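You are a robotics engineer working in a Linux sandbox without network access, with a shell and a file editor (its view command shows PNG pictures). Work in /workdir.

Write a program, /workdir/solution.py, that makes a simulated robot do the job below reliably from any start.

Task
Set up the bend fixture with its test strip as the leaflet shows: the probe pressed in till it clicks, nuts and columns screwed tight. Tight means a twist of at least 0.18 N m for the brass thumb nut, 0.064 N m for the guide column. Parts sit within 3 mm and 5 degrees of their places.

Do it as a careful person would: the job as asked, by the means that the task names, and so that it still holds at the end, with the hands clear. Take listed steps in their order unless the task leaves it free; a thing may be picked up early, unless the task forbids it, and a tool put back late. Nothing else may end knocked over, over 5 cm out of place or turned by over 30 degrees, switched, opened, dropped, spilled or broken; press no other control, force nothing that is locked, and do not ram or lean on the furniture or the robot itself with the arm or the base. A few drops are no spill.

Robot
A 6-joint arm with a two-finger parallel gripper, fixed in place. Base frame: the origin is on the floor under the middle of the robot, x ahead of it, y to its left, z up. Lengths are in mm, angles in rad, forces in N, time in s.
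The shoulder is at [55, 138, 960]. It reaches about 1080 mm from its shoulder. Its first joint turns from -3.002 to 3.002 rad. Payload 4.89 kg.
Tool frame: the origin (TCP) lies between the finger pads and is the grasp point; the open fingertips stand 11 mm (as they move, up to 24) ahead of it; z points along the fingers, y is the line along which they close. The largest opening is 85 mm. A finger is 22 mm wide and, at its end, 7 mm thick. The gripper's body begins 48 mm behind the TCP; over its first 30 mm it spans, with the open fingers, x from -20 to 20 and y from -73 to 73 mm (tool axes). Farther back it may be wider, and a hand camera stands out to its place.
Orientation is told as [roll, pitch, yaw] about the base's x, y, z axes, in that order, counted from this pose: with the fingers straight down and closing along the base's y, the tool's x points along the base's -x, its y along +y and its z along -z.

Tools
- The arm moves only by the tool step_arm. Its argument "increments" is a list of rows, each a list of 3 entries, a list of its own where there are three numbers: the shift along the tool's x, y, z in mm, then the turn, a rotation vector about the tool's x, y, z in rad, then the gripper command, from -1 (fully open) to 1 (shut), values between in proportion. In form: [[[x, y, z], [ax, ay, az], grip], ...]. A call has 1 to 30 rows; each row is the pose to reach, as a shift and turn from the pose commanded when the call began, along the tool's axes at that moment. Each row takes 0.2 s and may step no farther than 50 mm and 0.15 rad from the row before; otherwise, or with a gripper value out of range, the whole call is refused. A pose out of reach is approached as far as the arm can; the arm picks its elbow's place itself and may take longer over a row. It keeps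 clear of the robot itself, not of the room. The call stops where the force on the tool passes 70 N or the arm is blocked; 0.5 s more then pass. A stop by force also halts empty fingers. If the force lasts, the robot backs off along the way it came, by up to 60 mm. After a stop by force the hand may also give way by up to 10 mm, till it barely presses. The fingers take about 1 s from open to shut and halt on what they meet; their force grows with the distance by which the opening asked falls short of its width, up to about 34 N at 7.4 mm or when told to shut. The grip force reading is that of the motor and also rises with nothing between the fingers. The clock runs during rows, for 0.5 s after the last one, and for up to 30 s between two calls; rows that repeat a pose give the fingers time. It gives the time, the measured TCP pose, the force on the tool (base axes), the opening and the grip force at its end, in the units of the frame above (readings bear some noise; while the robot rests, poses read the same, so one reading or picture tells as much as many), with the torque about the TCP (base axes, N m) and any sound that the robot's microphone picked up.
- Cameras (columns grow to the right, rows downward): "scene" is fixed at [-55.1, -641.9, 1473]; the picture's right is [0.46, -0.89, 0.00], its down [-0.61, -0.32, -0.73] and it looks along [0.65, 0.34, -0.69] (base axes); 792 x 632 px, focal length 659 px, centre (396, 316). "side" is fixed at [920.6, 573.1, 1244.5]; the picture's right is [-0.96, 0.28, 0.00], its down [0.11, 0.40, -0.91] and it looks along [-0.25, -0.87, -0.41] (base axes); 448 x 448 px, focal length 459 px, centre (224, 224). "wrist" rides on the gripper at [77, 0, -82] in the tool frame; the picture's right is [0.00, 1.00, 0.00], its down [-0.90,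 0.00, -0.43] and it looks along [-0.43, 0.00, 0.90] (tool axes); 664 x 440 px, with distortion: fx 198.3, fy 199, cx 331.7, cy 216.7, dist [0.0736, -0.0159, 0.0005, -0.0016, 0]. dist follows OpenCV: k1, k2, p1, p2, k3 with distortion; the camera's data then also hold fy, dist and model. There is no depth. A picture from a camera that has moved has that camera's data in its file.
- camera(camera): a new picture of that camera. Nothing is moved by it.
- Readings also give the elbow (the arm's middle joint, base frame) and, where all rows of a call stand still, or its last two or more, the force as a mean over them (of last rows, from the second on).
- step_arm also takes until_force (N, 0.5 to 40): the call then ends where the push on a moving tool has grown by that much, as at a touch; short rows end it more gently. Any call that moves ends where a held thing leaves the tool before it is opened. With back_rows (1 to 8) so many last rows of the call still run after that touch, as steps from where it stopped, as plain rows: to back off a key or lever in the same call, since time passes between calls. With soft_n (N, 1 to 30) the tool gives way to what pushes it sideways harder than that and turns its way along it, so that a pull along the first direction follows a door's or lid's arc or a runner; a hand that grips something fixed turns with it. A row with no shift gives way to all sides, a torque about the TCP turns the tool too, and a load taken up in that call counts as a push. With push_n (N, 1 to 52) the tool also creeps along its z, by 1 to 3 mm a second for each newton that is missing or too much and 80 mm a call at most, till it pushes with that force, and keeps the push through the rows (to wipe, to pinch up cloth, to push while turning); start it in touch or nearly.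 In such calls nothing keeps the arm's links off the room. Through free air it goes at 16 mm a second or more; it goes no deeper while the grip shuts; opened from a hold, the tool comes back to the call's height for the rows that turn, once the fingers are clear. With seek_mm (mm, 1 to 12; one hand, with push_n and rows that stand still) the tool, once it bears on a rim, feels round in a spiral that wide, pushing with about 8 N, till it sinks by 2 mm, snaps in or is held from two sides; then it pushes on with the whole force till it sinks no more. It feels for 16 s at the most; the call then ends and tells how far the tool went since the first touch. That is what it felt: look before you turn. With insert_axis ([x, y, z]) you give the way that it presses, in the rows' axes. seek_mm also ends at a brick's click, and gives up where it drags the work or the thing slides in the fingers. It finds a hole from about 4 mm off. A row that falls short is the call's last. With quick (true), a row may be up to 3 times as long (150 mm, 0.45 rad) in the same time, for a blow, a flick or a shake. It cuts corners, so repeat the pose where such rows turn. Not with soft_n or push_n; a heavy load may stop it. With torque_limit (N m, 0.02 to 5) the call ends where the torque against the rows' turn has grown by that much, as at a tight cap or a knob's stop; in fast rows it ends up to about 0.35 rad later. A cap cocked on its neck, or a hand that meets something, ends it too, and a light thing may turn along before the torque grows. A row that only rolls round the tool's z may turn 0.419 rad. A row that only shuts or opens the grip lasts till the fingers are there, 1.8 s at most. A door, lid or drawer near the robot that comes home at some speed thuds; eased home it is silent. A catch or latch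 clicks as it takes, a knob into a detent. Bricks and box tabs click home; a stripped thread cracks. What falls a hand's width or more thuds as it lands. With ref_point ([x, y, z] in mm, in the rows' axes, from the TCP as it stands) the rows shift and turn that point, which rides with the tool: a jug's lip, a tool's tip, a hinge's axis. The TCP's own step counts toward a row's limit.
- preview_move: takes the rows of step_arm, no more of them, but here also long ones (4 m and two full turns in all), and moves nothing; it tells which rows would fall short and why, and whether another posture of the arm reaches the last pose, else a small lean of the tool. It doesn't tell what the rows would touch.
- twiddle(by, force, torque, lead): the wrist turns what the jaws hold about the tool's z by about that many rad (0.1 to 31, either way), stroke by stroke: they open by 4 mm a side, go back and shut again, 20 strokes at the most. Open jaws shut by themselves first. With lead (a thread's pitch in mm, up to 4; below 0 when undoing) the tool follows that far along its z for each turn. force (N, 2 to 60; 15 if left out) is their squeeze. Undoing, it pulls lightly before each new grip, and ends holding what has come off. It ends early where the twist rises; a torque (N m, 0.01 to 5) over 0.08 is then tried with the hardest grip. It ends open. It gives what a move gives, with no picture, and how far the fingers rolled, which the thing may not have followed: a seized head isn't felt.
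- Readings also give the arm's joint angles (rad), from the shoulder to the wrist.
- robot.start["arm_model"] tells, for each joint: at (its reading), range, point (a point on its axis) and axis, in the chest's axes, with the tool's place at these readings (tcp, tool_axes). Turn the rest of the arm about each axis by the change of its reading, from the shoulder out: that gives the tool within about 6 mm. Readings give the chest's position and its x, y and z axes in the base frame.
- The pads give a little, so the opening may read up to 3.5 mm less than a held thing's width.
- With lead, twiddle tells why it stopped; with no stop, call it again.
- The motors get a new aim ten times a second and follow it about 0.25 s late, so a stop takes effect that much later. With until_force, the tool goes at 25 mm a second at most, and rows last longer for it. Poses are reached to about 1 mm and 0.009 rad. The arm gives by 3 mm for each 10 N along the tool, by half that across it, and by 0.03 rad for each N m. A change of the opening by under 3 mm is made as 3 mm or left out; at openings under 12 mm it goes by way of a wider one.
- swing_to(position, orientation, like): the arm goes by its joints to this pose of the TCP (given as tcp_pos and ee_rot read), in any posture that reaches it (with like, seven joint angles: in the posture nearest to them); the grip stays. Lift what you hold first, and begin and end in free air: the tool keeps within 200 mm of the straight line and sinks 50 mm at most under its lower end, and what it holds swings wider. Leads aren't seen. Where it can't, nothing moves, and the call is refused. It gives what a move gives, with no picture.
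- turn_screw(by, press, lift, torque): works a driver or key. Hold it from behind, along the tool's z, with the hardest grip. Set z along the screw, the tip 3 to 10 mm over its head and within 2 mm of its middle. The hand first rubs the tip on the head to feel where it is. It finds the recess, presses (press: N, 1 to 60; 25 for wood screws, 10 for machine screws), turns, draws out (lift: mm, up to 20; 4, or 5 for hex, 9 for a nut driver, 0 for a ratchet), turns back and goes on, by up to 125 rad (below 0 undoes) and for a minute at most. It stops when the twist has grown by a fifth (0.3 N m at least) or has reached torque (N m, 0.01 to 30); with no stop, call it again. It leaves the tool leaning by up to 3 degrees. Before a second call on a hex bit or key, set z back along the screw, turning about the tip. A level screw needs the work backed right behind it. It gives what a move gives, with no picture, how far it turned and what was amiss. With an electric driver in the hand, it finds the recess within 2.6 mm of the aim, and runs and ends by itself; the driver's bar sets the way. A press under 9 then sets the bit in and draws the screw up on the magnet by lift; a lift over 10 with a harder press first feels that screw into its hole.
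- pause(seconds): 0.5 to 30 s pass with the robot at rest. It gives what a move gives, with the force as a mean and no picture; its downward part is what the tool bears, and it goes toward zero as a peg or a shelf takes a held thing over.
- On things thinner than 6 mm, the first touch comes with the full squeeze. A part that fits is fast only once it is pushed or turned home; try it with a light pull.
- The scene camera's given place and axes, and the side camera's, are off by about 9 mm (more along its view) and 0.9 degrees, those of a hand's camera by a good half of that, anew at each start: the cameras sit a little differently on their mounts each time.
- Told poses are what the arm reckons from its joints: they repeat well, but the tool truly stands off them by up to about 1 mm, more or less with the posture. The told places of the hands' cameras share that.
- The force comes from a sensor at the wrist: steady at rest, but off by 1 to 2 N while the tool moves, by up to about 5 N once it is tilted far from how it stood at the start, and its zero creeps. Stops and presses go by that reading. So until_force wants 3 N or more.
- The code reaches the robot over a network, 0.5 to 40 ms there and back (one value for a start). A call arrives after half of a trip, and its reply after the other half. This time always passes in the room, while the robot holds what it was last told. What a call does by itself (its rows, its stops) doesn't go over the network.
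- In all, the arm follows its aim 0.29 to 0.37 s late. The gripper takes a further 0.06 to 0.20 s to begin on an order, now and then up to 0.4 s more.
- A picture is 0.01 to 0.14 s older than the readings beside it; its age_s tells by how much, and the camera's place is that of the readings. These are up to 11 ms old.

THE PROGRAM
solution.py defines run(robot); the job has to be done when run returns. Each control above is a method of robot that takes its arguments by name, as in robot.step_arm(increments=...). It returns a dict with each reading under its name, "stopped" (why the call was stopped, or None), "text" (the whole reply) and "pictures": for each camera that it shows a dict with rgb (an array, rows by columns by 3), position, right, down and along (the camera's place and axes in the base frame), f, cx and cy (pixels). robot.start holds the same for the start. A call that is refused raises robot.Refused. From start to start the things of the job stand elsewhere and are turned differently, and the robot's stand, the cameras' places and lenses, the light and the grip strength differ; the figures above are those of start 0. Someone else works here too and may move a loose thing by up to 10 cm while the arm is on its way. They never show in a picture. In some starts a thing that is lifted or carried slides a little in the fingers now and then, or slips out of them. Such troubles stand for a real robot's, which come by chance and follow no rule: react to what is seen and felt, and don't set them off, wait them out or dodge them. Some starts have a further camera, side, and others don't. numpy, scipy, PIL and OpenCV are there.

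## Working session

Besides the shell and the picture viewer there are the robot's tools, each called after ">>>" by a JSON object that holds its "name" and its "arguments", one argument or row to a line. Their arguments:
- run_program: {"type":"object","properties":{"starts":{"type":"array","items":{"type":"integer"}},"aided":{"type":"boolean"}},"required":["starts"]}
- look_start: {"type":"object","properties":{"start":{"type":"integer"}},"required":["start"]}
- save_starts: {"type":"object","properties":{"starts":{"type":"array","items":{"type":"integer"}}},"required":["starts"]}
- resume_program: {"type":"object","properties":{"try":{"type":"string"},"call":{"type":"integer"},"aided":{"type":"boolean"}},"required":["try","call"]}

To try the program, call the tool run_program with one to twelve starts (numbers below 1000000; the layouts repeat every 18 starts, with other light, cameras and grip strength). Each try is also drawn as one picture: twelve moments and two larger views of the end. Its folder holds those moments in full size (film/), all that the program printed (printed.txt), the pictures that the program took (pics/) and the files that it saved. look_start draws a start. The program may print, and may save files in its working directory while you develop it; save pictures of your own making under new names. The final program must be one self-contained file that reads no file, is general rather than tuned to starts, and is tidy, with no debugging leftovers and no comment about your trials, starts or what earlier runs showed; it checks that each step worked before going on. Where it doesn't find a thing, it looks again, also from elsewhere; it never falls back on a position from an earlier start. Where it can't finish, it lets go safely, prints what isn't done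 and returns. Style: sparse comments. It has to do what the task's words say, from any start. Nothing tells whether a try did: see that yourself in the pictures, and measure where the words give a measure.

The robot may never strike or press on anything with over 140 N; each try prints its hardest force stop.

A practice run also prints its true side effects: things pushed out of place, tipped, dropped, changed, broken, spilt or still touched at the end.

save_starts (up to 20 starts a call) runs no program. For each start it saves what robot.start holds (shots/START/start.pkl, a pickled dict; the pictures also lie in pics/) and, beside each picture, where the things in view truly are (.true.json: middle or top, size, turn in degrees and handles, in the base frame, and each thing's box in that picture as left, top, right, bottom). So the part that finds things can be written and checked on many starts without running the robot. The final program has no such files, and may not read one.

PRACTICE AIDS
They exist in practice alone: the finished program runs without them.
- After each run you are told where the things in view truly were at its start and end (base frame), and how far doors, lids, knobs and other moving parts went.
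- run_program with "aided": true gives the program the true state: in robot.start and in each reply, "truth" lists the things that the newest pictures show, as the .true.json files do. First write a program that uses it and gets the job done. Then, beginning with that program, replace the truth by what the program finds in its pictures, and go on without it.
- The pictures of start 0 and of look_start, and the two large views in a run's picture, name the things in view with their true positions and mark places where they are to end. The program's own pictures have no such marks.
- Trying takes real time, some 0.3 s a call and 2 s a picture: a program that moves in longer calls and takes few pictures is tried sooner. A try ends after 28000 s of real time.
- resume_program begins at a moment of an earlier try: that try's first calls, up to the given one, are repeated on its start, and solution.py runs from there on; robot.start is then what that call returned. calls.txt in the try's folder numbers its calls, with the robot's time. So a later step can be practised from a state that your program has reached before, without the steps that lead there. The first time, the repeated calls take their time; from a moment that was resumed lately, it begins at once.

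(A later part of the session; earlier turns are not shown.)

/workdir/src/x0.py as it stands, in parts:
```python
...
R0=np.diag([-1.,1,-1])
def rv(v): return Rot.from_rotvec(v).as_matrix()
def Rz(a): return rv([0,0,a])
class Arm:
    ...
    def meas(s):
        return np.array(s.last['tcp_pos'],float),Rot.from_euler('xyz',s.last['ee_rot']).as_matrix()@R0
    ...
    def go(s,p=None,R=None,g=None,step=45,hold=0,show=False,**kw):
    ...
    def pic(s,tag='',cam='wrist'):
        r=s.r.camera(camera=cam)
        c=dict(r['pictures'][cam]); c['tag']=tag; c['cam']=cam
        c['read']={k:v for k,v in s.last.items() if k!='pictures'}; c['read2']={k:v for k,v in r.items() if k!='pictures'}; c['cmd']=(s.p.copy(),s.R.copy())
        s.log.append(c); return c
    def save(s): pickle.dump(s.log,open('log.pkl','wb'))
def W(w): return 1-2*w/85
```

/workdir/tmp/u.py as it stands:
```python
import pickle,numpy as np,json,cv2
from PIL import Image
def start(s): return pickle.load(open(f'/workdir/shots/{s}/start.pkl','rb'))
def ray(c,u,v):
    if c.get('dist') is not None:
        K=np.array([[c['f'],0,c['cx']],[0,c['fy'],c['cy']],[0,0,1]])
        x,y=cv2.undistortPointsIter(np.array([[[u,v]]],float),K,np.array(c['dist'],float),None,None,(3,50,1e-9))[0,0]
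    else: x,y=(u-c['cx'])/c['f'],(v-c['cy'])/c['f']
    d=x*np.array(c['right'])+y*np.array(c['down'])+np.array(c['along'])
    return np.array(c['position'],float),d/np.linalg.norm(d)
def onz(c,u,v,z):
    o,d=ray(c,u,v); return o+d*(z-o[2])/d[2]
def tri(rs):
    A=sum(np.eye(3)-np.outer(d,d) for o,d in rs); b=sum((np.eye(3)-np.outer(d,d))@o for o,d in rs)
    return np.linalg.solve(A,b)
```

>>> {"name": "run_program", "arguments": {
  "starts": [6],
  "aided": true
}}

```text
start 6: the program ran to its end; ended at 35 s after 34 calls; force stops 0; side effects: none; picture: runs/002_start6/film.png
truly, at the start (base frame, mm): bend fixture bed middle [590.0, -244.0, 763.0], turned -135.0 degrees; support block middle [838.0, 159.0, 755.0], turned 177.0 degrees; thick washer middle [706.0, -21.0, 755.0], turned -135.0 degrees; support roller middle [799.0, -221.0, 749.0], turned 3.0 degrees; stop pin middle [748.0, -64.0, 778.0], turned -135.0 degrees; bronze bush middle [789.0, -23.0, 760.0], turned -135.0 degrees; support block middle [486.0, -108.0, 755.0], turned -120.0 degrees; thick washer middle [368.0, -359.0, 755.0], turned -135.0 degrees; support roller middle [298.0, -542.0, 749.0], turned 49.0 degrees; stop pin middle [410.0, -402.0, 778.0], turned -135.0 degrees; bronze bush middle [369.0, -443.0, 760.0], turned -135.0 degrees; brass test strip middle [865.0, -66.0, 756.0], turned -135.0 degrees; loading head middle [421.0, -588.0, 761.0], turned 100.0 degrees; load pad middle [548.0, -438.0, 752.0], turned -119.0 degrees; deflection probe middle [918.0, 20.0, 750.0], turned -65.0 degrees; brass thumb nut middle [745.0, 18.0, 756.0], turned -135.0 degrees
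truly, at the end (base frame, mm): bend fixture bed middle [590.0, -244.0, 763.0], turned -135.0 degrees; support block middle [838.0, 159.0, 755.0], turned 177.0 degrees; thick washer middle [706.0, -21.0, 755.0], turned -135.0 degrees; support roller middle [799.0, -221.0, 749.0], turned 3.0 degrees; stop pin middle [748.0, -64.0, 778.0], turned -135.0 degrees; bronze bush middle [789.0, -23.0, 760.0], turned -135.0 degrees; support block middle [486.0, -108.0, 755.0], turned -120.0 degrees; thick washer middle [368.0, -359.0, 755.0], turned -135.0 degrees; support roller middle [298.0, -542.0, 749.0], turned 49.0 degrees; stop pin middle [410.0, -402.0, 778.0], turned -135.0 degrees; bronze bush middle [369.0, -443.0, 760.0], turned -135.0 degrees; brass test strip middle [865.0, -66.0, 756.0], turned -135.0 degrees; loading head middle [421.0, -588.0, 761.0], turned 100.0 degrees; load pad middle [548.0, -438.0, 752.0], turned -119.0 degrees; deflection probe middle [918.0, 20.0, 750.0], turned -65.0 degrees; brass thumb nut middle [745.0, 18.0, 756.0], turned -135.0 degrees
: [28.0, 27.0, 21.0], 'yaw': -135.0, 'tilt': 0, 'foot_top_z': [746.0, 767.0]}]} 3.883870840072632
CMD [ 660.7 -314.7 1040. ] {} 
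 t: 7.2
tcp_pos: [660.8, -314.2, 1039.9]
ee_rot: [-0.005, 1.081, 2.349]
force: [-1.8, -0.9, -3.4]
mean force: [-1.41, -1.01, -2.93]
wrist_torque: [-0.24, -0.5, 0.27]
grip_width: 85.1
gripper_force: 0.1
joint angles: [-0.632, 0.361, 0.0, 2.049, 3.485, 1.707, -3.067]
elbow: [185.0, -83.1, 1358.0]
joints allow a turn about the tool's z of: [6.109, 0.0]
chest position: [-0.1, -0.0, 960.0]
chest axes: [[1.0, 0.0, 0.0], [0.0, 1.0, 0.0], [0.0, 0.0, 1.0]] []
[871.4, -298.6, 923.5] [ 871.3 -299.   923.7] [-0.419, 0.899, 0.0, 1.443, 3.393, 1.892, -2.96]
[814.3, -355.2, 924.0] [ 814.7 -355.6  923.7] [-0.538, 0.836, 0.0, 1.583, 3.487, 1.789, -3.019]
[759.0, -410.9, 923.6] [ 758.2 -412.2  923.7] [-0.663, 0.792, 0.0, 1.684, 3.552, 1.684, -3.058]
[752.2, -417.5, 923.8] [ 701.6 -468.7  923.7] [-0.679, 0.789, 0.0, 1.693, 3.559, 1.67, -3.067]
[725.0, -443.3, 923.3] [ 645.  -525.3  923.7] [-0.74, 0.771, 0.0, 1.731, 3.58, 1.625, -3.058]
[699.6, -410.7, 847.1] [ 616.4 -496.7  847.8] [-0.726, 0.881, 0.0, 1.831, 3.789, 1.637, -3.053]
[758.5, -356.2, 850.8] [ 673.  -440.2  847.8] [-0.585, 0.908, 0.0, 1.735, 3.707, 1.761, -2.983]
[817.3, -302.2, 854.9] [ 729.6 -383.6  847.8] [-0.456, 0.946, 0.0, 1.606, 3.602, 1.874, -2.918]
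[876.1, -248.4, 858.5] [ 786.2 -327.   847.8] [-0.342, 1.004, 0.0, 1.442, 3.475, 1.972, -2.857]
[934.4, -194.8, 862.3] [ 842.7 -270.4  847.8] [-0.243, 1.08, 0.0, 1.241, 3.327, 2.058, -2.8]
[912.5, -166.9, 818.0] [ 817.9 -245.6  803.1] [-0.271, 0.963, 0.0, 1.278, 2.812, 1.852, -2.658]
[853.7, -220.9, 814.4] [ 761.3 -302.2  803.1] [-0.368, 0.88, 0.0, 1.475, 2.948, 1.798, -2.744]
[795.0, -275.3, 810.1] [ 704.7 -358.7  803.1] [-0.478, 0.819, 0.0, 1.632, 3.061, 1.737, -2.836]
[736.2, -329.2, 806.4] [ 648.2 -415.3  803.1] [-0.602, 0.773, 0.0, 1.758, 3.154, 1.665, -2.937]
[677.3, -383.7, 803.1] [ 591.6 -471.9  803.1] [-0.737, 0.74, 0.0, 1.85, 3.222, 1.585, -3.046]
CMD [ 625.4 -279.4 1040. ] {} 
 t: 34.7
tcp_pos: [710.6, -201.3, 1047.6]
ee_rot: [-0.049, -0.005, 2.318]
force: [0.2, 0.5, 0.0]
mean force: [-0.43, 0.94, 0.66]
wrist_torque: [-0.06, 0.02, -0.04]
grip_width: 85.1
gripper_force: 0.1
joint angles: [-0.515, 0.426, 0.0, 1.297, 1.731, 1.524, -2.833]
elbow: [216.0, -80.2, 1347.0]
joints allow a turn about the tool's z of: [5.76, -0.175]
chest position: [-0.1, -0.0, 960.0]
chest axes: [[1.0, 0.0, 0.0], [0.0, 1.0, 0.0], [0.0, 0.0, 1.0]] []
```

```bash
cd /workdir; ls runs runs/002_start6 runs/002_start6/pics | head -40; cut -c1-600 runs/002_start6/printed.txt | head -20; head -5 runs/002_start6/calls.txt | cut -c1-300
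cat >> tmp/u.py <<'E'
def mont(ims,cols,out='/workdir/tmp/a.png',scale=1):
    ims=[cv2.resize(i,None,fx=scale,fy=scale,interpolation=cv2.INTER_CUBIC) if scale!=1 else i for i in ims]
    h=max(i.shape[0] for i in ims);w=max(i.shape[1] for i in ims);r=(len(ims)+cols-1)//cols
    M=np.zeros((h*r,w*cols,3),np.uint8)
    for k,i in enumerate(ims): M[k//cols*h:k//cols*h+i.shape[0],k%cols*w:k%cols*w+i.shape[1]]=i if i.ndim==3 else i[...,None]
    Image.fromarray(M).save(out)
def log(run):
    import glob
    return pickle.load(open(glob.glob(f'/workdir/runs/{run:03d}_*/**/log.pkl',recursive=True)[0],'rb'))
E
python3 -c "
import sys; sys.path.insert(0,'tmp')
from u import *
L=log(2)
mont([c['rgb'][0:260,130:530] for c in L if c['tag'] in ('L01','L02','L13','L11','L20','L23')],2,scale=2)
"
```

```text
runs:
002_start6

runs/002_start6:
calls.txt
film
film.png
log.pkl
pics
printed.txt
solution.py

runs/002_start6/pics:
000_scene.json
000_scene.png
000_side.json
000_side.png
000_wrist.json
000_wrist.png
002_wrist.json
002_wrist.png
006_wrist.json
006_wrist.png
008_wrist.json
008_wrist.png
011_wrist.json
011_wrist.png
013_wrist.json
013_wrist.png
015_wrist.json
015_wrist.png
017_wrist.json
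017_wrist.png
020_wrist.json
020_wrist.png
022_wrist.json
022_wrist.png
024_wrist.json
024_wrist.png
027_wrist.json
[{'name': 'bend fixture bed', 'centre': [590.0, -244.0, 763.0], 'size': [250.0, 132.0, 46.0], 'yaw': -135.0, 'tilt': 0, 'foot_top_z': [740.0, 786.0]}, {'name': 'support block', 'centre': [838.0, 159.0, 755.0], 'size': [81.0, 40.0, 30.0], 'yaw': 177.0, 'tilt': 0, 'foot_top_z': [740.0, 770.0]}, {'name': 'thick washer', 'centre': [706.0, -21.0, 755.0], 'size': [20.0, 19.0, 3.0], 'yaw': -135.0, 'tilt': 0, 'foot_top_z': [754.0, 757.0]}, {'name': 'support roller', 'centre': [799.0, -221.0, 749.0], 'size': [18.0, 54.0, 18.0], 'yaw': 3.0, 'tilt': 0, 'foot_top_z': [740.0, 758.0]}, {'name': 'stop pin', 
[ 0.          0.88281361 -0.46972347]
CMD [ 590. -244. 1040.] {} 
 t: 4.5
tcp_pos: [589.8, -243.9, 1040.2]
ee_rot: [0.002, -0.004, 2.355]
force: [-0.5, 0.4, 1.0]
mean force: [-0.08, 0.15, 0.94]
wrist_torque: [-0.03, -0.05, -0.02]
grip_width: 85.1
gripper_force: 0.2
joint angles: [-0.663, 0.208, 0.0, 1.602, 1.806, 1.573, -3.018]
elbow: [134.0, -48.0, 1375.9]
joints allow a turn about the tool's z of: [5.934, 0.0]
chest position: [-0.1, -0.0, 960.0]
chest axes: [[1.0, 0.0, 0.0], [0.0, 1.0, 0.0], [0.0, 0.0, 1.0]] []
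3.198209762573242
{'stopped': None, 'text': 'taken', 'taken': '', 'truth': [{'name': 'bend fixture bed', 'centre': [590.0, -244.0, 763.0], 'size': [250.0, 132.0, 46.0], 'yaw': -135.0, 'tilt': 0, 'foot_top_z': [740.0, 786.0]}, {'name': 'support block', 'centre': [838.0, 159.0, 755.0], 'size': [81.0, 40.0, 30.0], 'yaw': 177.0, 'tilt': 0, 'foot_top_z': [740.0, 770.0]}, {'name': 'thick washer', 'centre': [706.0, -21.0, 755.0], 'size': [20.0, 19.0, 3.0], 'yaw': -135.0, 'tilt': 0, 'foot_top_z': [754.0, 757.0]}, {'name': 'support roller', 'centre': [799.0, -221.0, 749.0], 'size': [18.0, 54.0, 18.0], 'yaw': 3.0, 'tilt'
CMD [ 660.7 -314.7 1040. ] {} 
 t: 7.2
1 4.5 s step_arm
2 4.5 s camera
3 7.2 s step_arm
4 9.5 s step_arm
5 9.5 s camera
```

View /workdir/tmp/a.png

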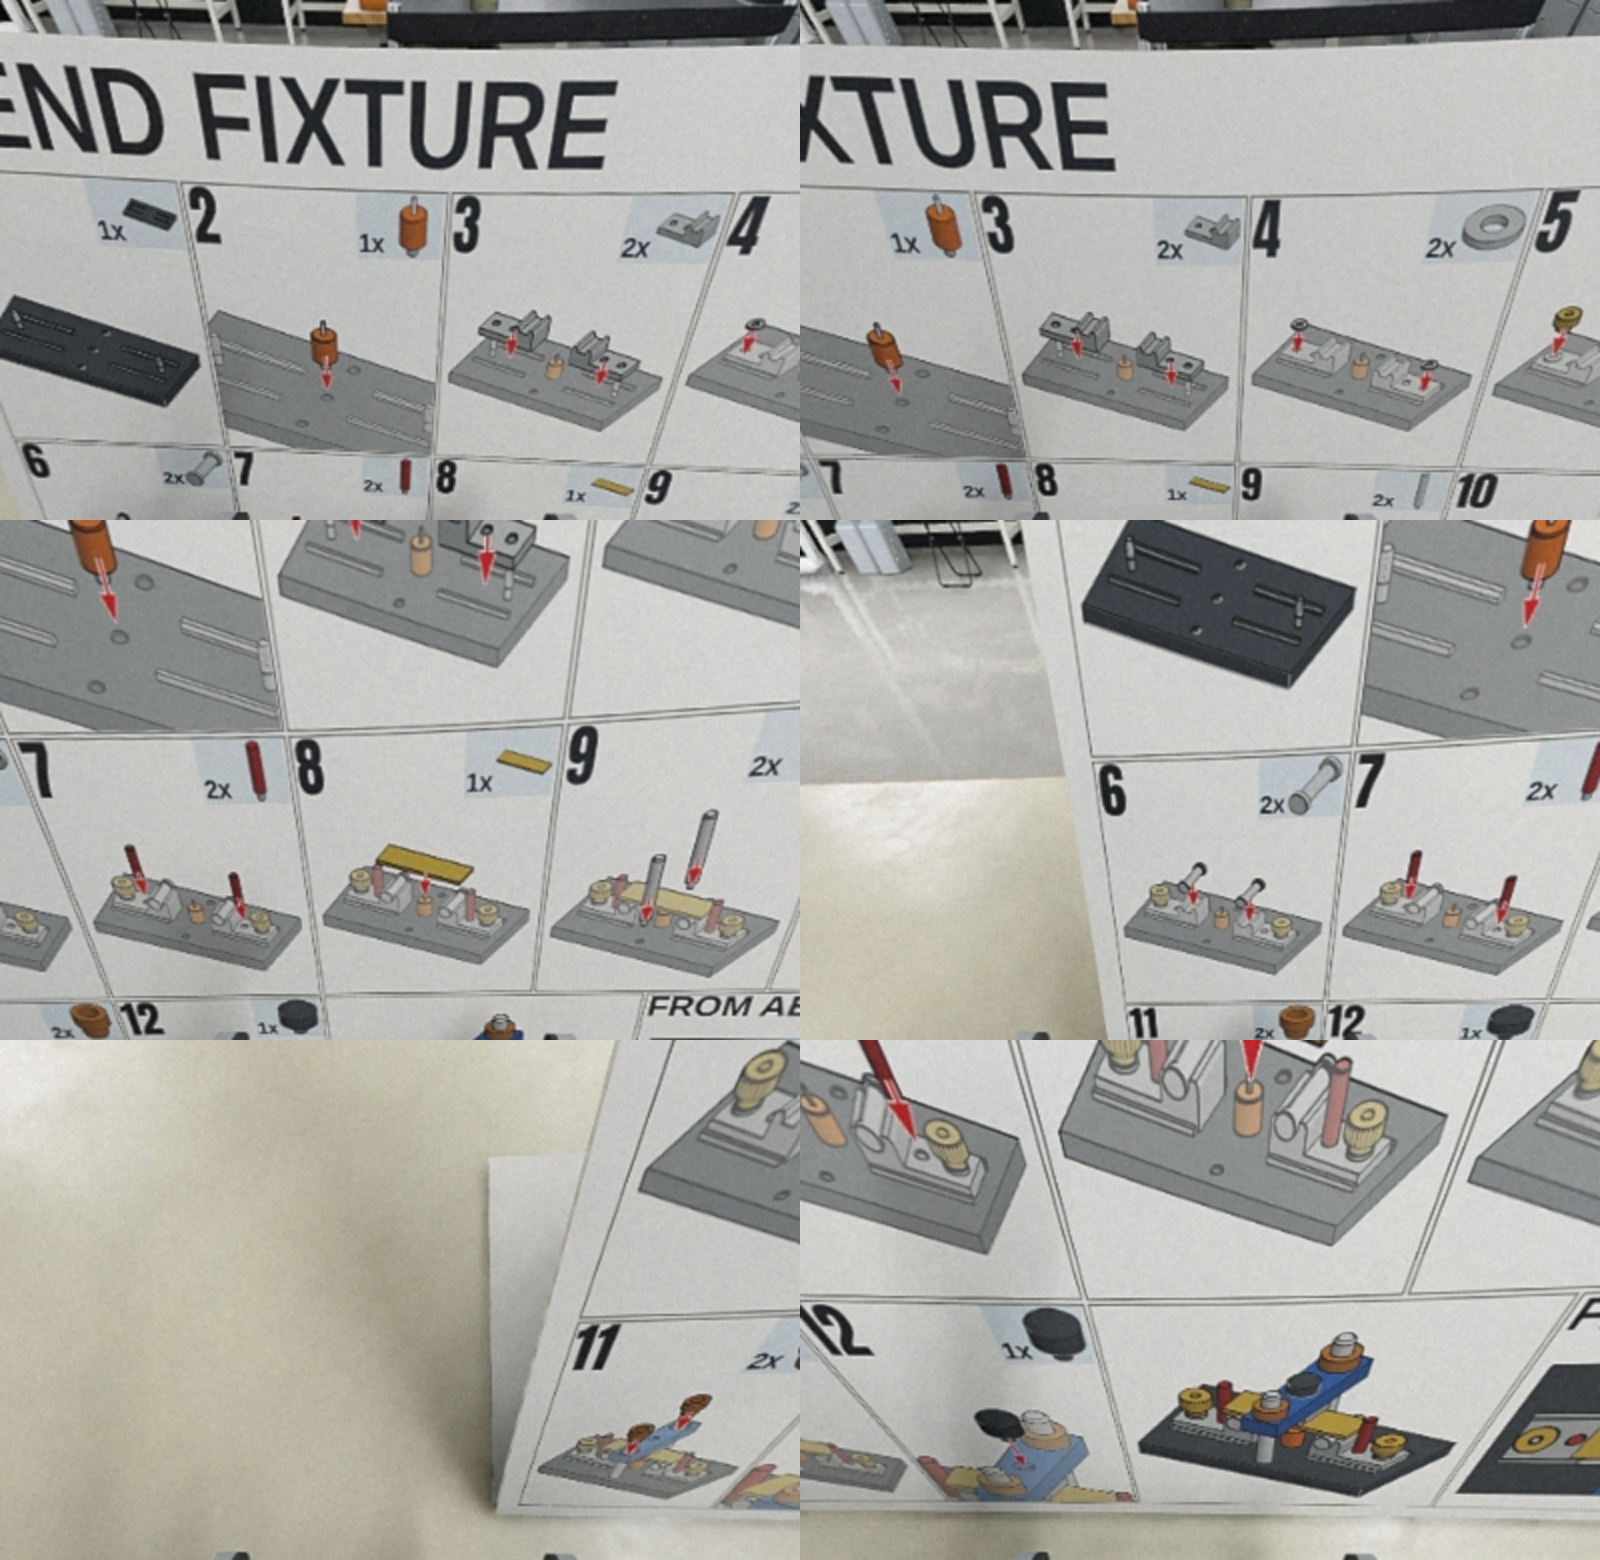

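```bash
cd /workdir; python3 -c "
import sys; sys.path.insert(0,'tmp')
from u import *
L=log(2)
mont([c['rgb'][0:260,130:530] for c in L if c['tag'] in ('L04','L14','L21','L22','L24','top')],2,scale=2)
"
```

```text
(no output)
```

View /workdir/tmp/a.png

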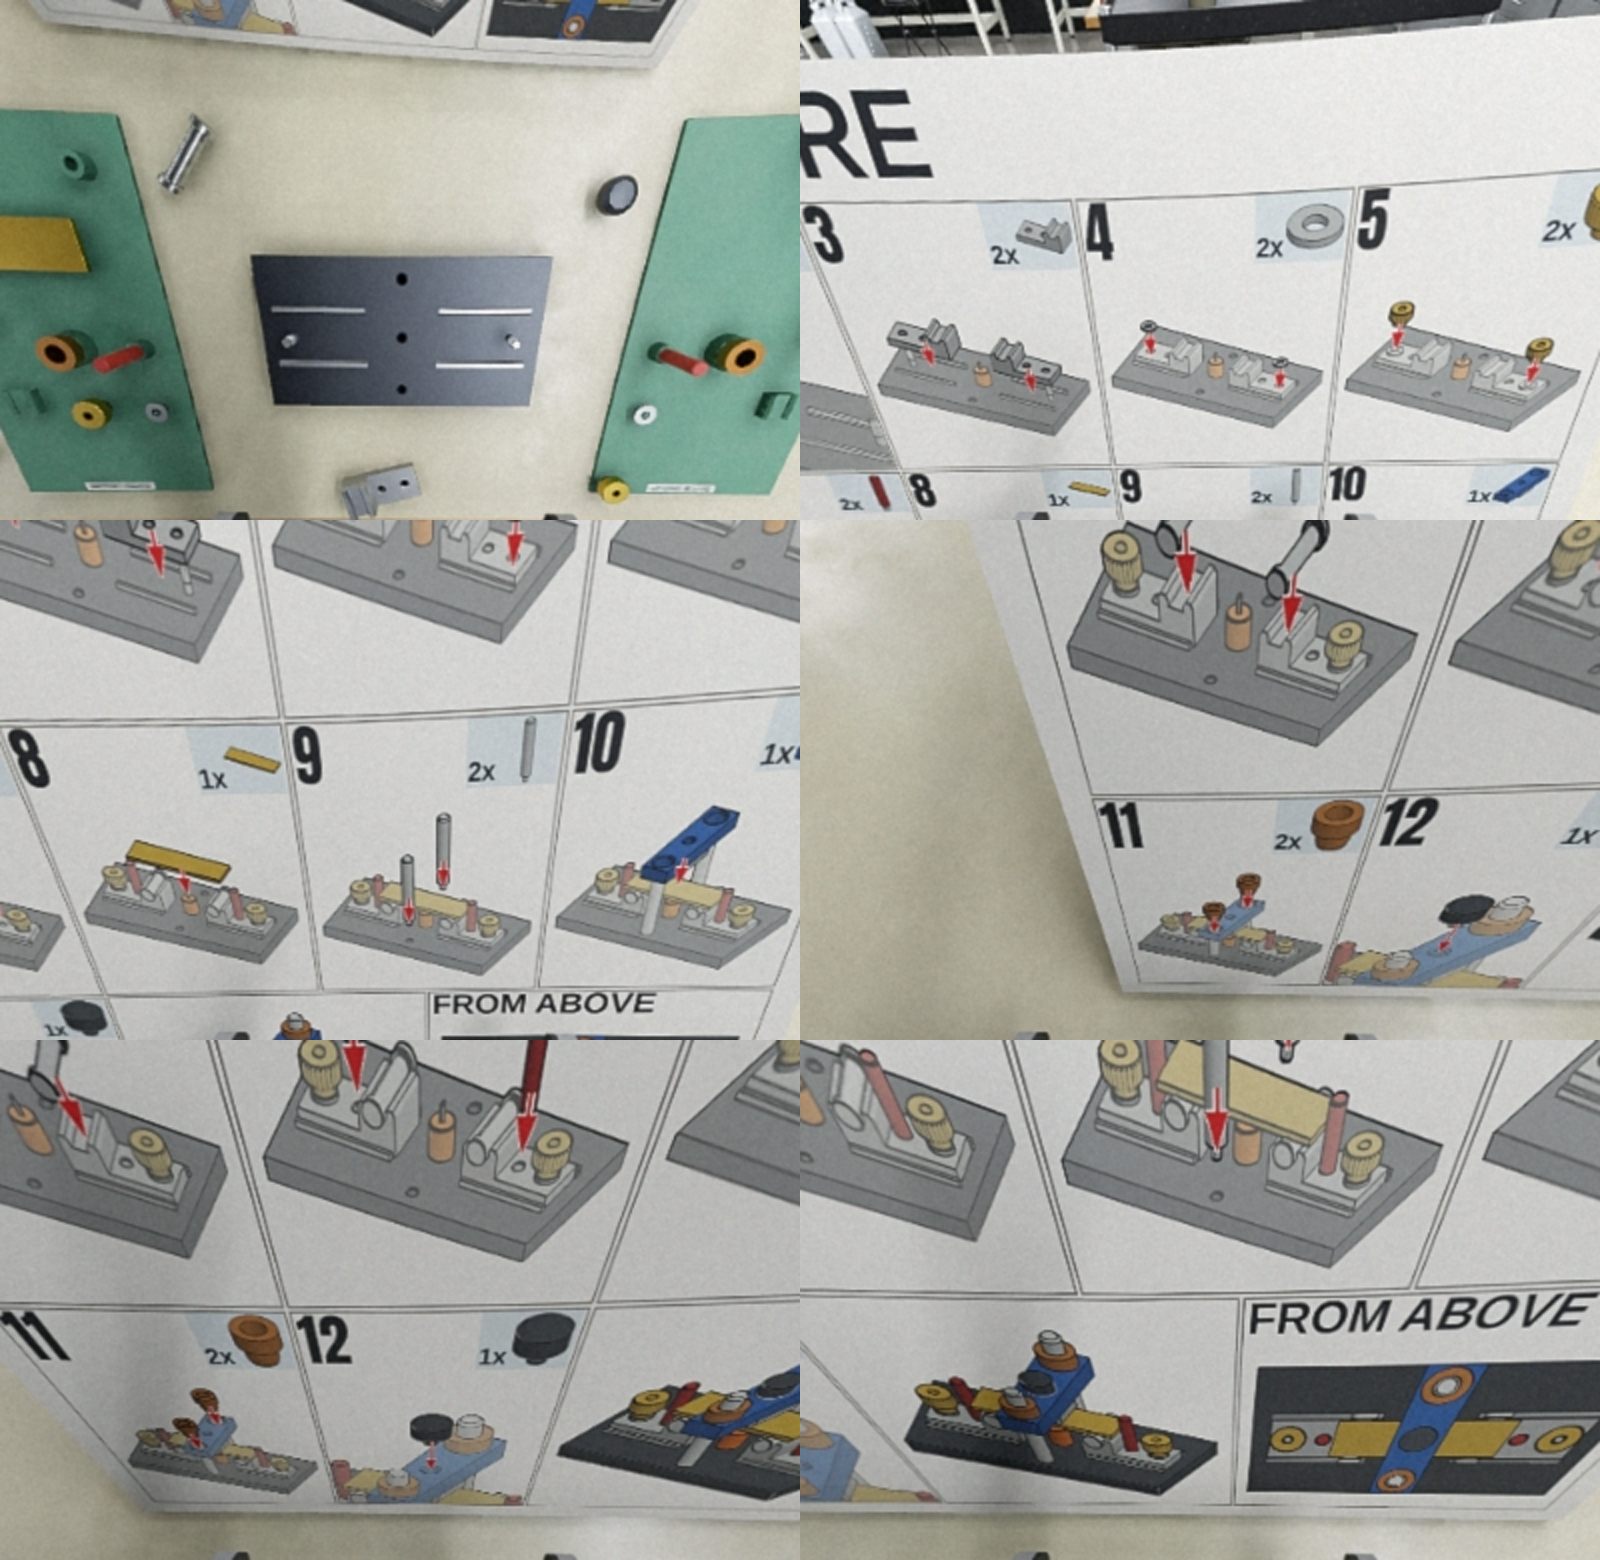

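View /workdir/runs/002_start6/film.png

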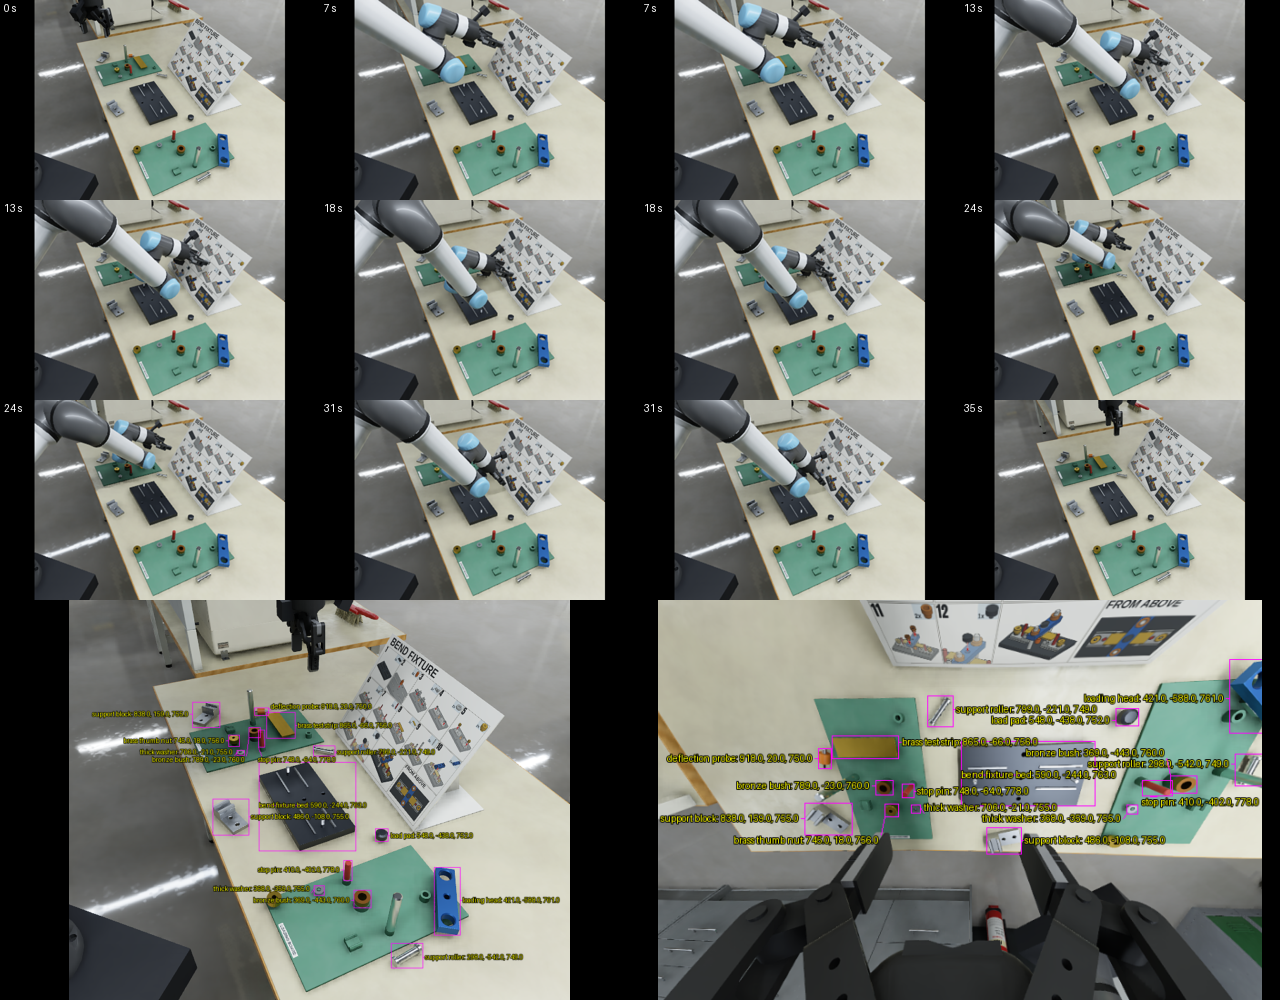

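```bash
cd /workdir; cat > src/x1.py <<'E'
def down(yaw,tilt=0): return Rz(yaw)@R0@rv([0,tilt,0])
def yaw_of(R): return np.arctan2(-R[0,1],R[1,1])
def goyaw(A,p,yaw,tilt=0,**kw):
    q=A.last['joint angles']; y0=yaw_of(A.R); y0+=2*np.pi*np.round((q[0]-q[6]-y0)/2/np.pi)
    p=np.array(p,float)
    if abs(yaw-y0)>2.5: A.go((A.p+p)/2,down((yaw+y0)/2))
    return A.go(p,down(yaw,tilt),**kw)
CAM=np.array([77,0,-82.])
E
cat src/x0.py src/x1.py > solution.py; cat >> solution.py <<'E'
def run(robot):
    A=Arm(robot)
    T=robot.start['truth']
    b=[t for t in T if 'bed' in t['name']][0]
    B=Rz(np.radians(b['yaw'])); o=np.array(b['centre'][:2]+[740.])
    y0=-np.pi/4
    def err():
        p,R=A.meas(); return (p-A.p).round(2),Rot.from_matrix(R@A.R.T).as_rotvec().round(4)
    for h in (200,70):
        for k in ([-2.6,-1.57,0,1.57,2.6] if h==200 else [2.6,1.57,0,-1.57,-2.6]):
            goyaw(A,o+[0,0,h]-down(y0+k)[:,0]*20,y0+k,hold=1); print(err()); A.pic('bed')
    # small corrections
    for d in ([.2,0,0],[.2,0,0],[-.2,0,0],[-.2,0,0],[0,.3,0],[0,-.3,0],[0,0,.3],[0,0,-.3],[0,0,0],[0,0,0]):
        A.go(A.p+d); print(d,err())
    for w in (60,40,28,20,12,0,85):
        A.go(g=W(w)); print(w,A.last['grip_width'],A.last['gripper_force'],A.last['t']); A.pic(f'g{w}')
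    pts={'block':(486,-108,755),'roller':(799,-221,749),'pad':(548,-438,752),'head':(421,-588,761),'probe':(918,20,750),'nut':(745,18,756),'washer':(368,-359,755)}
    for n,c in pts.items():
        c=np.array(c,float)
        A.go([A.p[0],A.p[1],900])
        for k in (-2.4,-.8,.8,2.4):
            z=870 if n in('probe','head') else 825
            yaw=np.arctan2(c[1],c[0])-0.2+k
            p=c-down(yaw)[:,0]*10
            goyaw(A,[p[0],p[1],900],yaw)
            A.go([p[0],p[1],z],hold=1); print(n,err()); A.pic(n)
            A.go([p[0],p[1],900])
    A.save()
E
```

```text
(no output)
```

>>> {"name": "run_program", "arguments": {
  "starts": [6],
  "aided": true
}}

```text
start 6: the program ran to its end; ended at 238 s after 170 calls; force stops 0; side effects: none; picture: runs/003_start6/film.png
truly, at the start (base frame, mm): bend fixture bed middle [590.0, -244.0, 763.0], turned -135.0 degrees; support block middle [838.0, 159.0, 755.0], turned 177.0 degrees; thick washer middle [706.0, -21.0, 755.0], turned -135.0 degrees; support roller middle [799.0, -221.0, 749.0], turned 3.0 degrees; stop pin middle [748.0, -64.0, 778.0], turned -135.0 degrees; bronze bush middle [789.0, -23.0, 760.0], turned -135.0 degrees; support block middle [486.0, -108.0, 755.0], turned -120.0 degrees; thick washer middle [368.0, -359.0, 755.0], turned -135.0 degrees; support roller middle [298.0, -542.0, 749.0], turned 49.0 degrees; stop pin middle [410.0, -402.0, 778.0], turned -135.0 degrees; bronze bush middle [369.0, -443.0, 760.0], turned -135.0 degrees; brass test strip middle [865.0, -66.0, 756.0], turned -135.0 degrees; loading head middle [421.0, -588.0, 761.0], turned 100.0 degrees; load pad middle [548.0, -438.0, 752.0], turned -119.0 degrees; deflection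 probe middle [918.0, 20.0, 750.0], turned -65.0 degrees; brass thumb nut middle [745.0, 18.0, 756.0], turned -135.0 degrees
truly, at the end (base frame, mm): bend fixture bed middle [590.0, -244.0, 763.0], turned -135.0 degrees; support block middle [838.0, 159.0, 755.0], turned 177.0 degrees; thick washer middle [706.0, -21.0, 755.0], turned -135.0 degrees; support roller middle [799.0, -221.0, 749.0], turned 3.0 degrees; stop pin middle [748.0, -64.0, 778.0], turned -135.0 degrees; bronze bush middle [789.0, -23.0, 760.0], turned -135.0 degrees; support block middle [486.0, -108.0, 755.0], turned -120.0 degrees; thick washer middle [368.0, -359.0, 755.0], turned -135.0 degrees; support roller middle [298.0, -542.0, 749.0], turned 49.0 degrees; stop pin middle [410.0, -402.0, 778.0], turned -135.0 degrees; bronze bush middle [369.0, -443.0, 760.0], turned -135.0 degrees; brass test strip middle [865.0, -66.0, 756.0], turned -135.0 degrees; loading head middle [421.0, -588.0, 761.0], turned 100.0 degrees; load pad middle [548.0, -438.0, 752.0], turned -119.0 degrees; deflection probe middle [918.0, 20.0, 750.0], turned -65.0 degrees; brass thumb nut middle [745.0, 18.0, 756.0], turned -135.0 degrees
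-0.03,  0.3 ]), array([ 0.0015, -0.0024,  0.0022]))
[0, 0, 0.3] (array([-0.79, -0.03,  0.  ]), array([ 0.0015, -0.0024,  0.0022]))
[0, 0, -0.3] (array([-0.79, -0.03,  0.3 ]), array([ 0.0015, -0.0024,  0.0022]))
[0, 0, 0] (array([-0.79,  0.07,  0.3 ]), array([ 0.0015, -0.0024,  0.0022]))
[0, 0, 0] (array([-0.79,  0.07,  0.3 ]), array([ 0.0015, -0.0024,  0.0022]))
60 60.4 0.0 41.9
40 40.3 0.0 43.2
28 28.4 0.0 44.3
20 20.5 0.0 45.4
12 12.5 0.1 46.5
0 0.0 32.4 47.7
85 85.1 0.1 49.8
block (array([-0.42,  0.07,  0.2 ]), array([ 0.0019,  0.0006, -0.0013]))
block (array([-1.05, -0.01,  0.  ]), array([ 0.0012,  0.0026, -0.0033]))
block (array([-0.08,  0.68,  0.6 ]), array([-0.0022,  0.0002,  0.0007]))
block (array([-0.31, -0.07,  0.  ]), array([ 0.0008, -0.0018, -0.0023]))
roller (array([-0.27, -0.12,  0.3 ]), array([-0.0005,  0.0019,  0.0038]))
roller (array([-0.16,  0.15,  0.1 ]), array([-0.0019, -0.0006, -0.0022]))
roller (array([-0.16,  0.06,  0.4 ]), array([ 0.0022, -0.0003, -0.0021]))
roller (array([-0.38, -0.46,  0.  ]), array([ 0.0021,  0.0029, -0.0051]))
pad (array([-0.19,  0.38,  0.2 ]), array([ 0.002 , -0.0003, -0.0019]))
pad (array([-0.57, -0.05,  0.  ]), array([ 0.004 , -0.0004, -0.0047]))
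pad (array([0.03, 0.24, 0.3 ]), array([ 0.0022,  0.0028, -0.0047]))
pad (array([-0.05,  0.41,  0.1 ]), array([-0.002 ,  0.0001, -0.0017]))
head (array([-0.32,  0.13, -0.1 ]), array([ 0.0002, -0.0045, -0.0008]))
head (array([-0.5 ,  0.09, -0.3 ]), array([ 0.0009, -0.0004, -0.0016]))
head (array([-0.4 ,  0.62,  0.2 ]), array([ 0.0019, -0.0007, -0.0036]))
head (array([0.05, 0.41, 0.2 ]), array([ 0.0032,  0.0032, -0.0026]))
probe (array([ 0.05, -0.26,  0.8 ]), array([-0.0006, -0.0028,  0.0002]))
probe (array([ 0.21, -0.4 , -0.3 ]), array([0.0036, 0.    , 0.0002]))
probe (array([-0.43, -0.12,  0.1 ]), array([ 0.0021,  0.004 , -0.0038]))
probe (array([ 0.36, -0.35,  0.1 ]), array([ 0.0012,  0.0034, -0.0018]))
nut (array([ 0.14, -0.04, -0.1 ]), array([-0.0011,  0.0017, -0.0022]))
nut (array([ 0.3 , -0.02, -0.1 ]), array([-0.0019,  0.0011, -0.0052]))
nut (array([0.09, 0.06, 0.  ]), array([ 0.    ,  0.    , -0.0032]))
nut (array([-0.02,  0.16,  0.3 ]), array([ 0.002 , -0.001 , -0.0002]))
washer (array([-0.57,  1.01,  0.2 ]), array([ 0.0034,  0.0013, -0.0042]))
washer (array([-0.79,  1.1 ,  0.2 ]), array([-0.0012,  0.0043, -0.002 ]))
washer (array([-0.55,  0.72,  0.  ]), array([ 0.   ,  0.   , -0.002]))
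washer (array([-0.83,  0.8 ,  0.6 ]), array([ 0.002 , -0.0003, -0.001 ]))
```

```bash
cd /workdir; head -20 runs/003_start6/printed.txt; python3 -c "
import sys; sys.path.insert(0,'tmp')
from u import *
from scipy.spatial.transform import Rotation as Rot
L=log(3)
for c in L[:8]:
    R=Rot.from_euler('xyz',c['read']['ee_rot']).as_matrix()@np.diag([-1,1,-1.])
    print((R.T@(c['position']-c['read']['tcp_pos'])).round(2),(R.T@c['along']).round(4),(R.T@c['right']).round(4),c['age_s'])
mont([L[i]['rgb'] for i in (2,3,7,8,12,15)],2,scale=1.3)
"
```

```text
(array([-0.59,  0.07, -0.5 ]), array([ 0.0039, -0.001 , -0.0008]))
(array([ 0.03, -0.05,  0.1 ]), array([0.0028, 0.0028, 0.0014]))
(array([-0.24, -0.16,  0.3 ]), array([-0.    ,  0.0028,  0.0014]))
(array([-0.25, -0.03, -0.1 ]), array([-0.0014, -0.0014,  0.0014]))
(array([-0.07, -0.51,  0.1 ]), array([ 0.001 , -0.0039,  0.0004]))
(array([-0.07,  0.39, -0.3 ]), array([ 0.0019, -0.0036, -0.0016]))
(array([-0.15,  0.27, -0.1 ]), array([-0.0014, -0.0014,  0.0024]))
(array([-0.24,  0.34,  0.2 ]), array([-0.0007,  0.0035, -0.0016]))
(array([-0.67, -0.05,  0.  ]), array([0.0007, 0.0007, 0.0004]))
(array([-0.79,  0.07,  0.3 ]), array([-0.0005, -0.0019,  0.0012]))
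[0.2, 0, 0] (array([-0.99,  0.07,  0.3 ]), array([ 0.0015, -0.0024,  0.0022]))
[0.2, 0, 0] (array([-1.19,  0.07,  0.3 ]), array([ 0.0015, -0.0024,  0.0022]))
[-0.2, 0, 0] (array([-0.99,  0.07,  0.3 ]), array([ 0.0015, -0.0024,  0.0022]))
[-0.2, 0, 0] (array([-0.79,  0.07,  0.3 ]), array([ 0.0015, -0.0024,  0.0022]))
[0, 0.3, 0] (array([-0.79, -0.23,  0.3 ]), array([ 0.0015, -0.0024,  0.0022]))
[0, -0.3, 0] (array([-0.79, -0.03,  0.3 ]), array([ 0.0015, -0.0024,  0.0022]))
[0, 0, 0.3] (array([-0.79, -0.03,  0.  ]), array([ 0.0015, -0.0024,  0.0022]))
[0, 0, -0.3] (array([-0.79, -0.03,  0.3 ]), array([ 0.0015, -0.0024,  0.0022]))
[0, 0, 0] (array([-0.79,  0.07,  0.3 ]), array([ 0.0015, -0.0024,  0.0022]))
[0, 0, 0] (array([-0.79,  0.07,  0.3 ]), array([ 0.0015, -0.0024,  0.0022]))
[ 76.28   0.94 -82.3 ] [-4.302e-01 -4.000e-04  9.027e-01] [5.0000e-04 1.0001e+00 8.0000e-04] 0.09
[ 75.52   0.26 -82.4 ] [-4.284e-01 -1.000e-04  9.036e-01] [-9.e-04  1.e+00 -3.e-04] 0.094
[ 77.24  -1.19 -81.94] [-4.305e-01  9.000e-04  9.025e-01] [-3.e-04  1.e+00 -1.e-03] 0.097
[ 7.828e+01 -5.000e-02 -8.220e+01] [-4.309e-01 -3.000e-04  9.024e-01] [-6.e-04  1.e+00 -1.e-04] 0.09
[ 77.54   1.16 -82.01] [-4.320e-01 -6.000e-04  9.019e-01] [-3.e-04  1.e+00  4.e-04] 0.094
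[ 77.7    0.86 -82.18] [-4.310e-01  2.000e-04  9.023e-01] [7.e-04 1.e+00 1.e-04] 0.101
[ 78.14  -0.11 -82.3 ] [-4.315e-01  2.000e-04  9.021e-01] [ 4.0000e-04  1.0001e+00 -0.0000e+00] 0.106
[ 76.81  -0.93 -82.04] [-4.307e-01  8.000e-04  9.025e-01] [-5.0e-04  1.0e+00 -1.1e-03] 0.108
```

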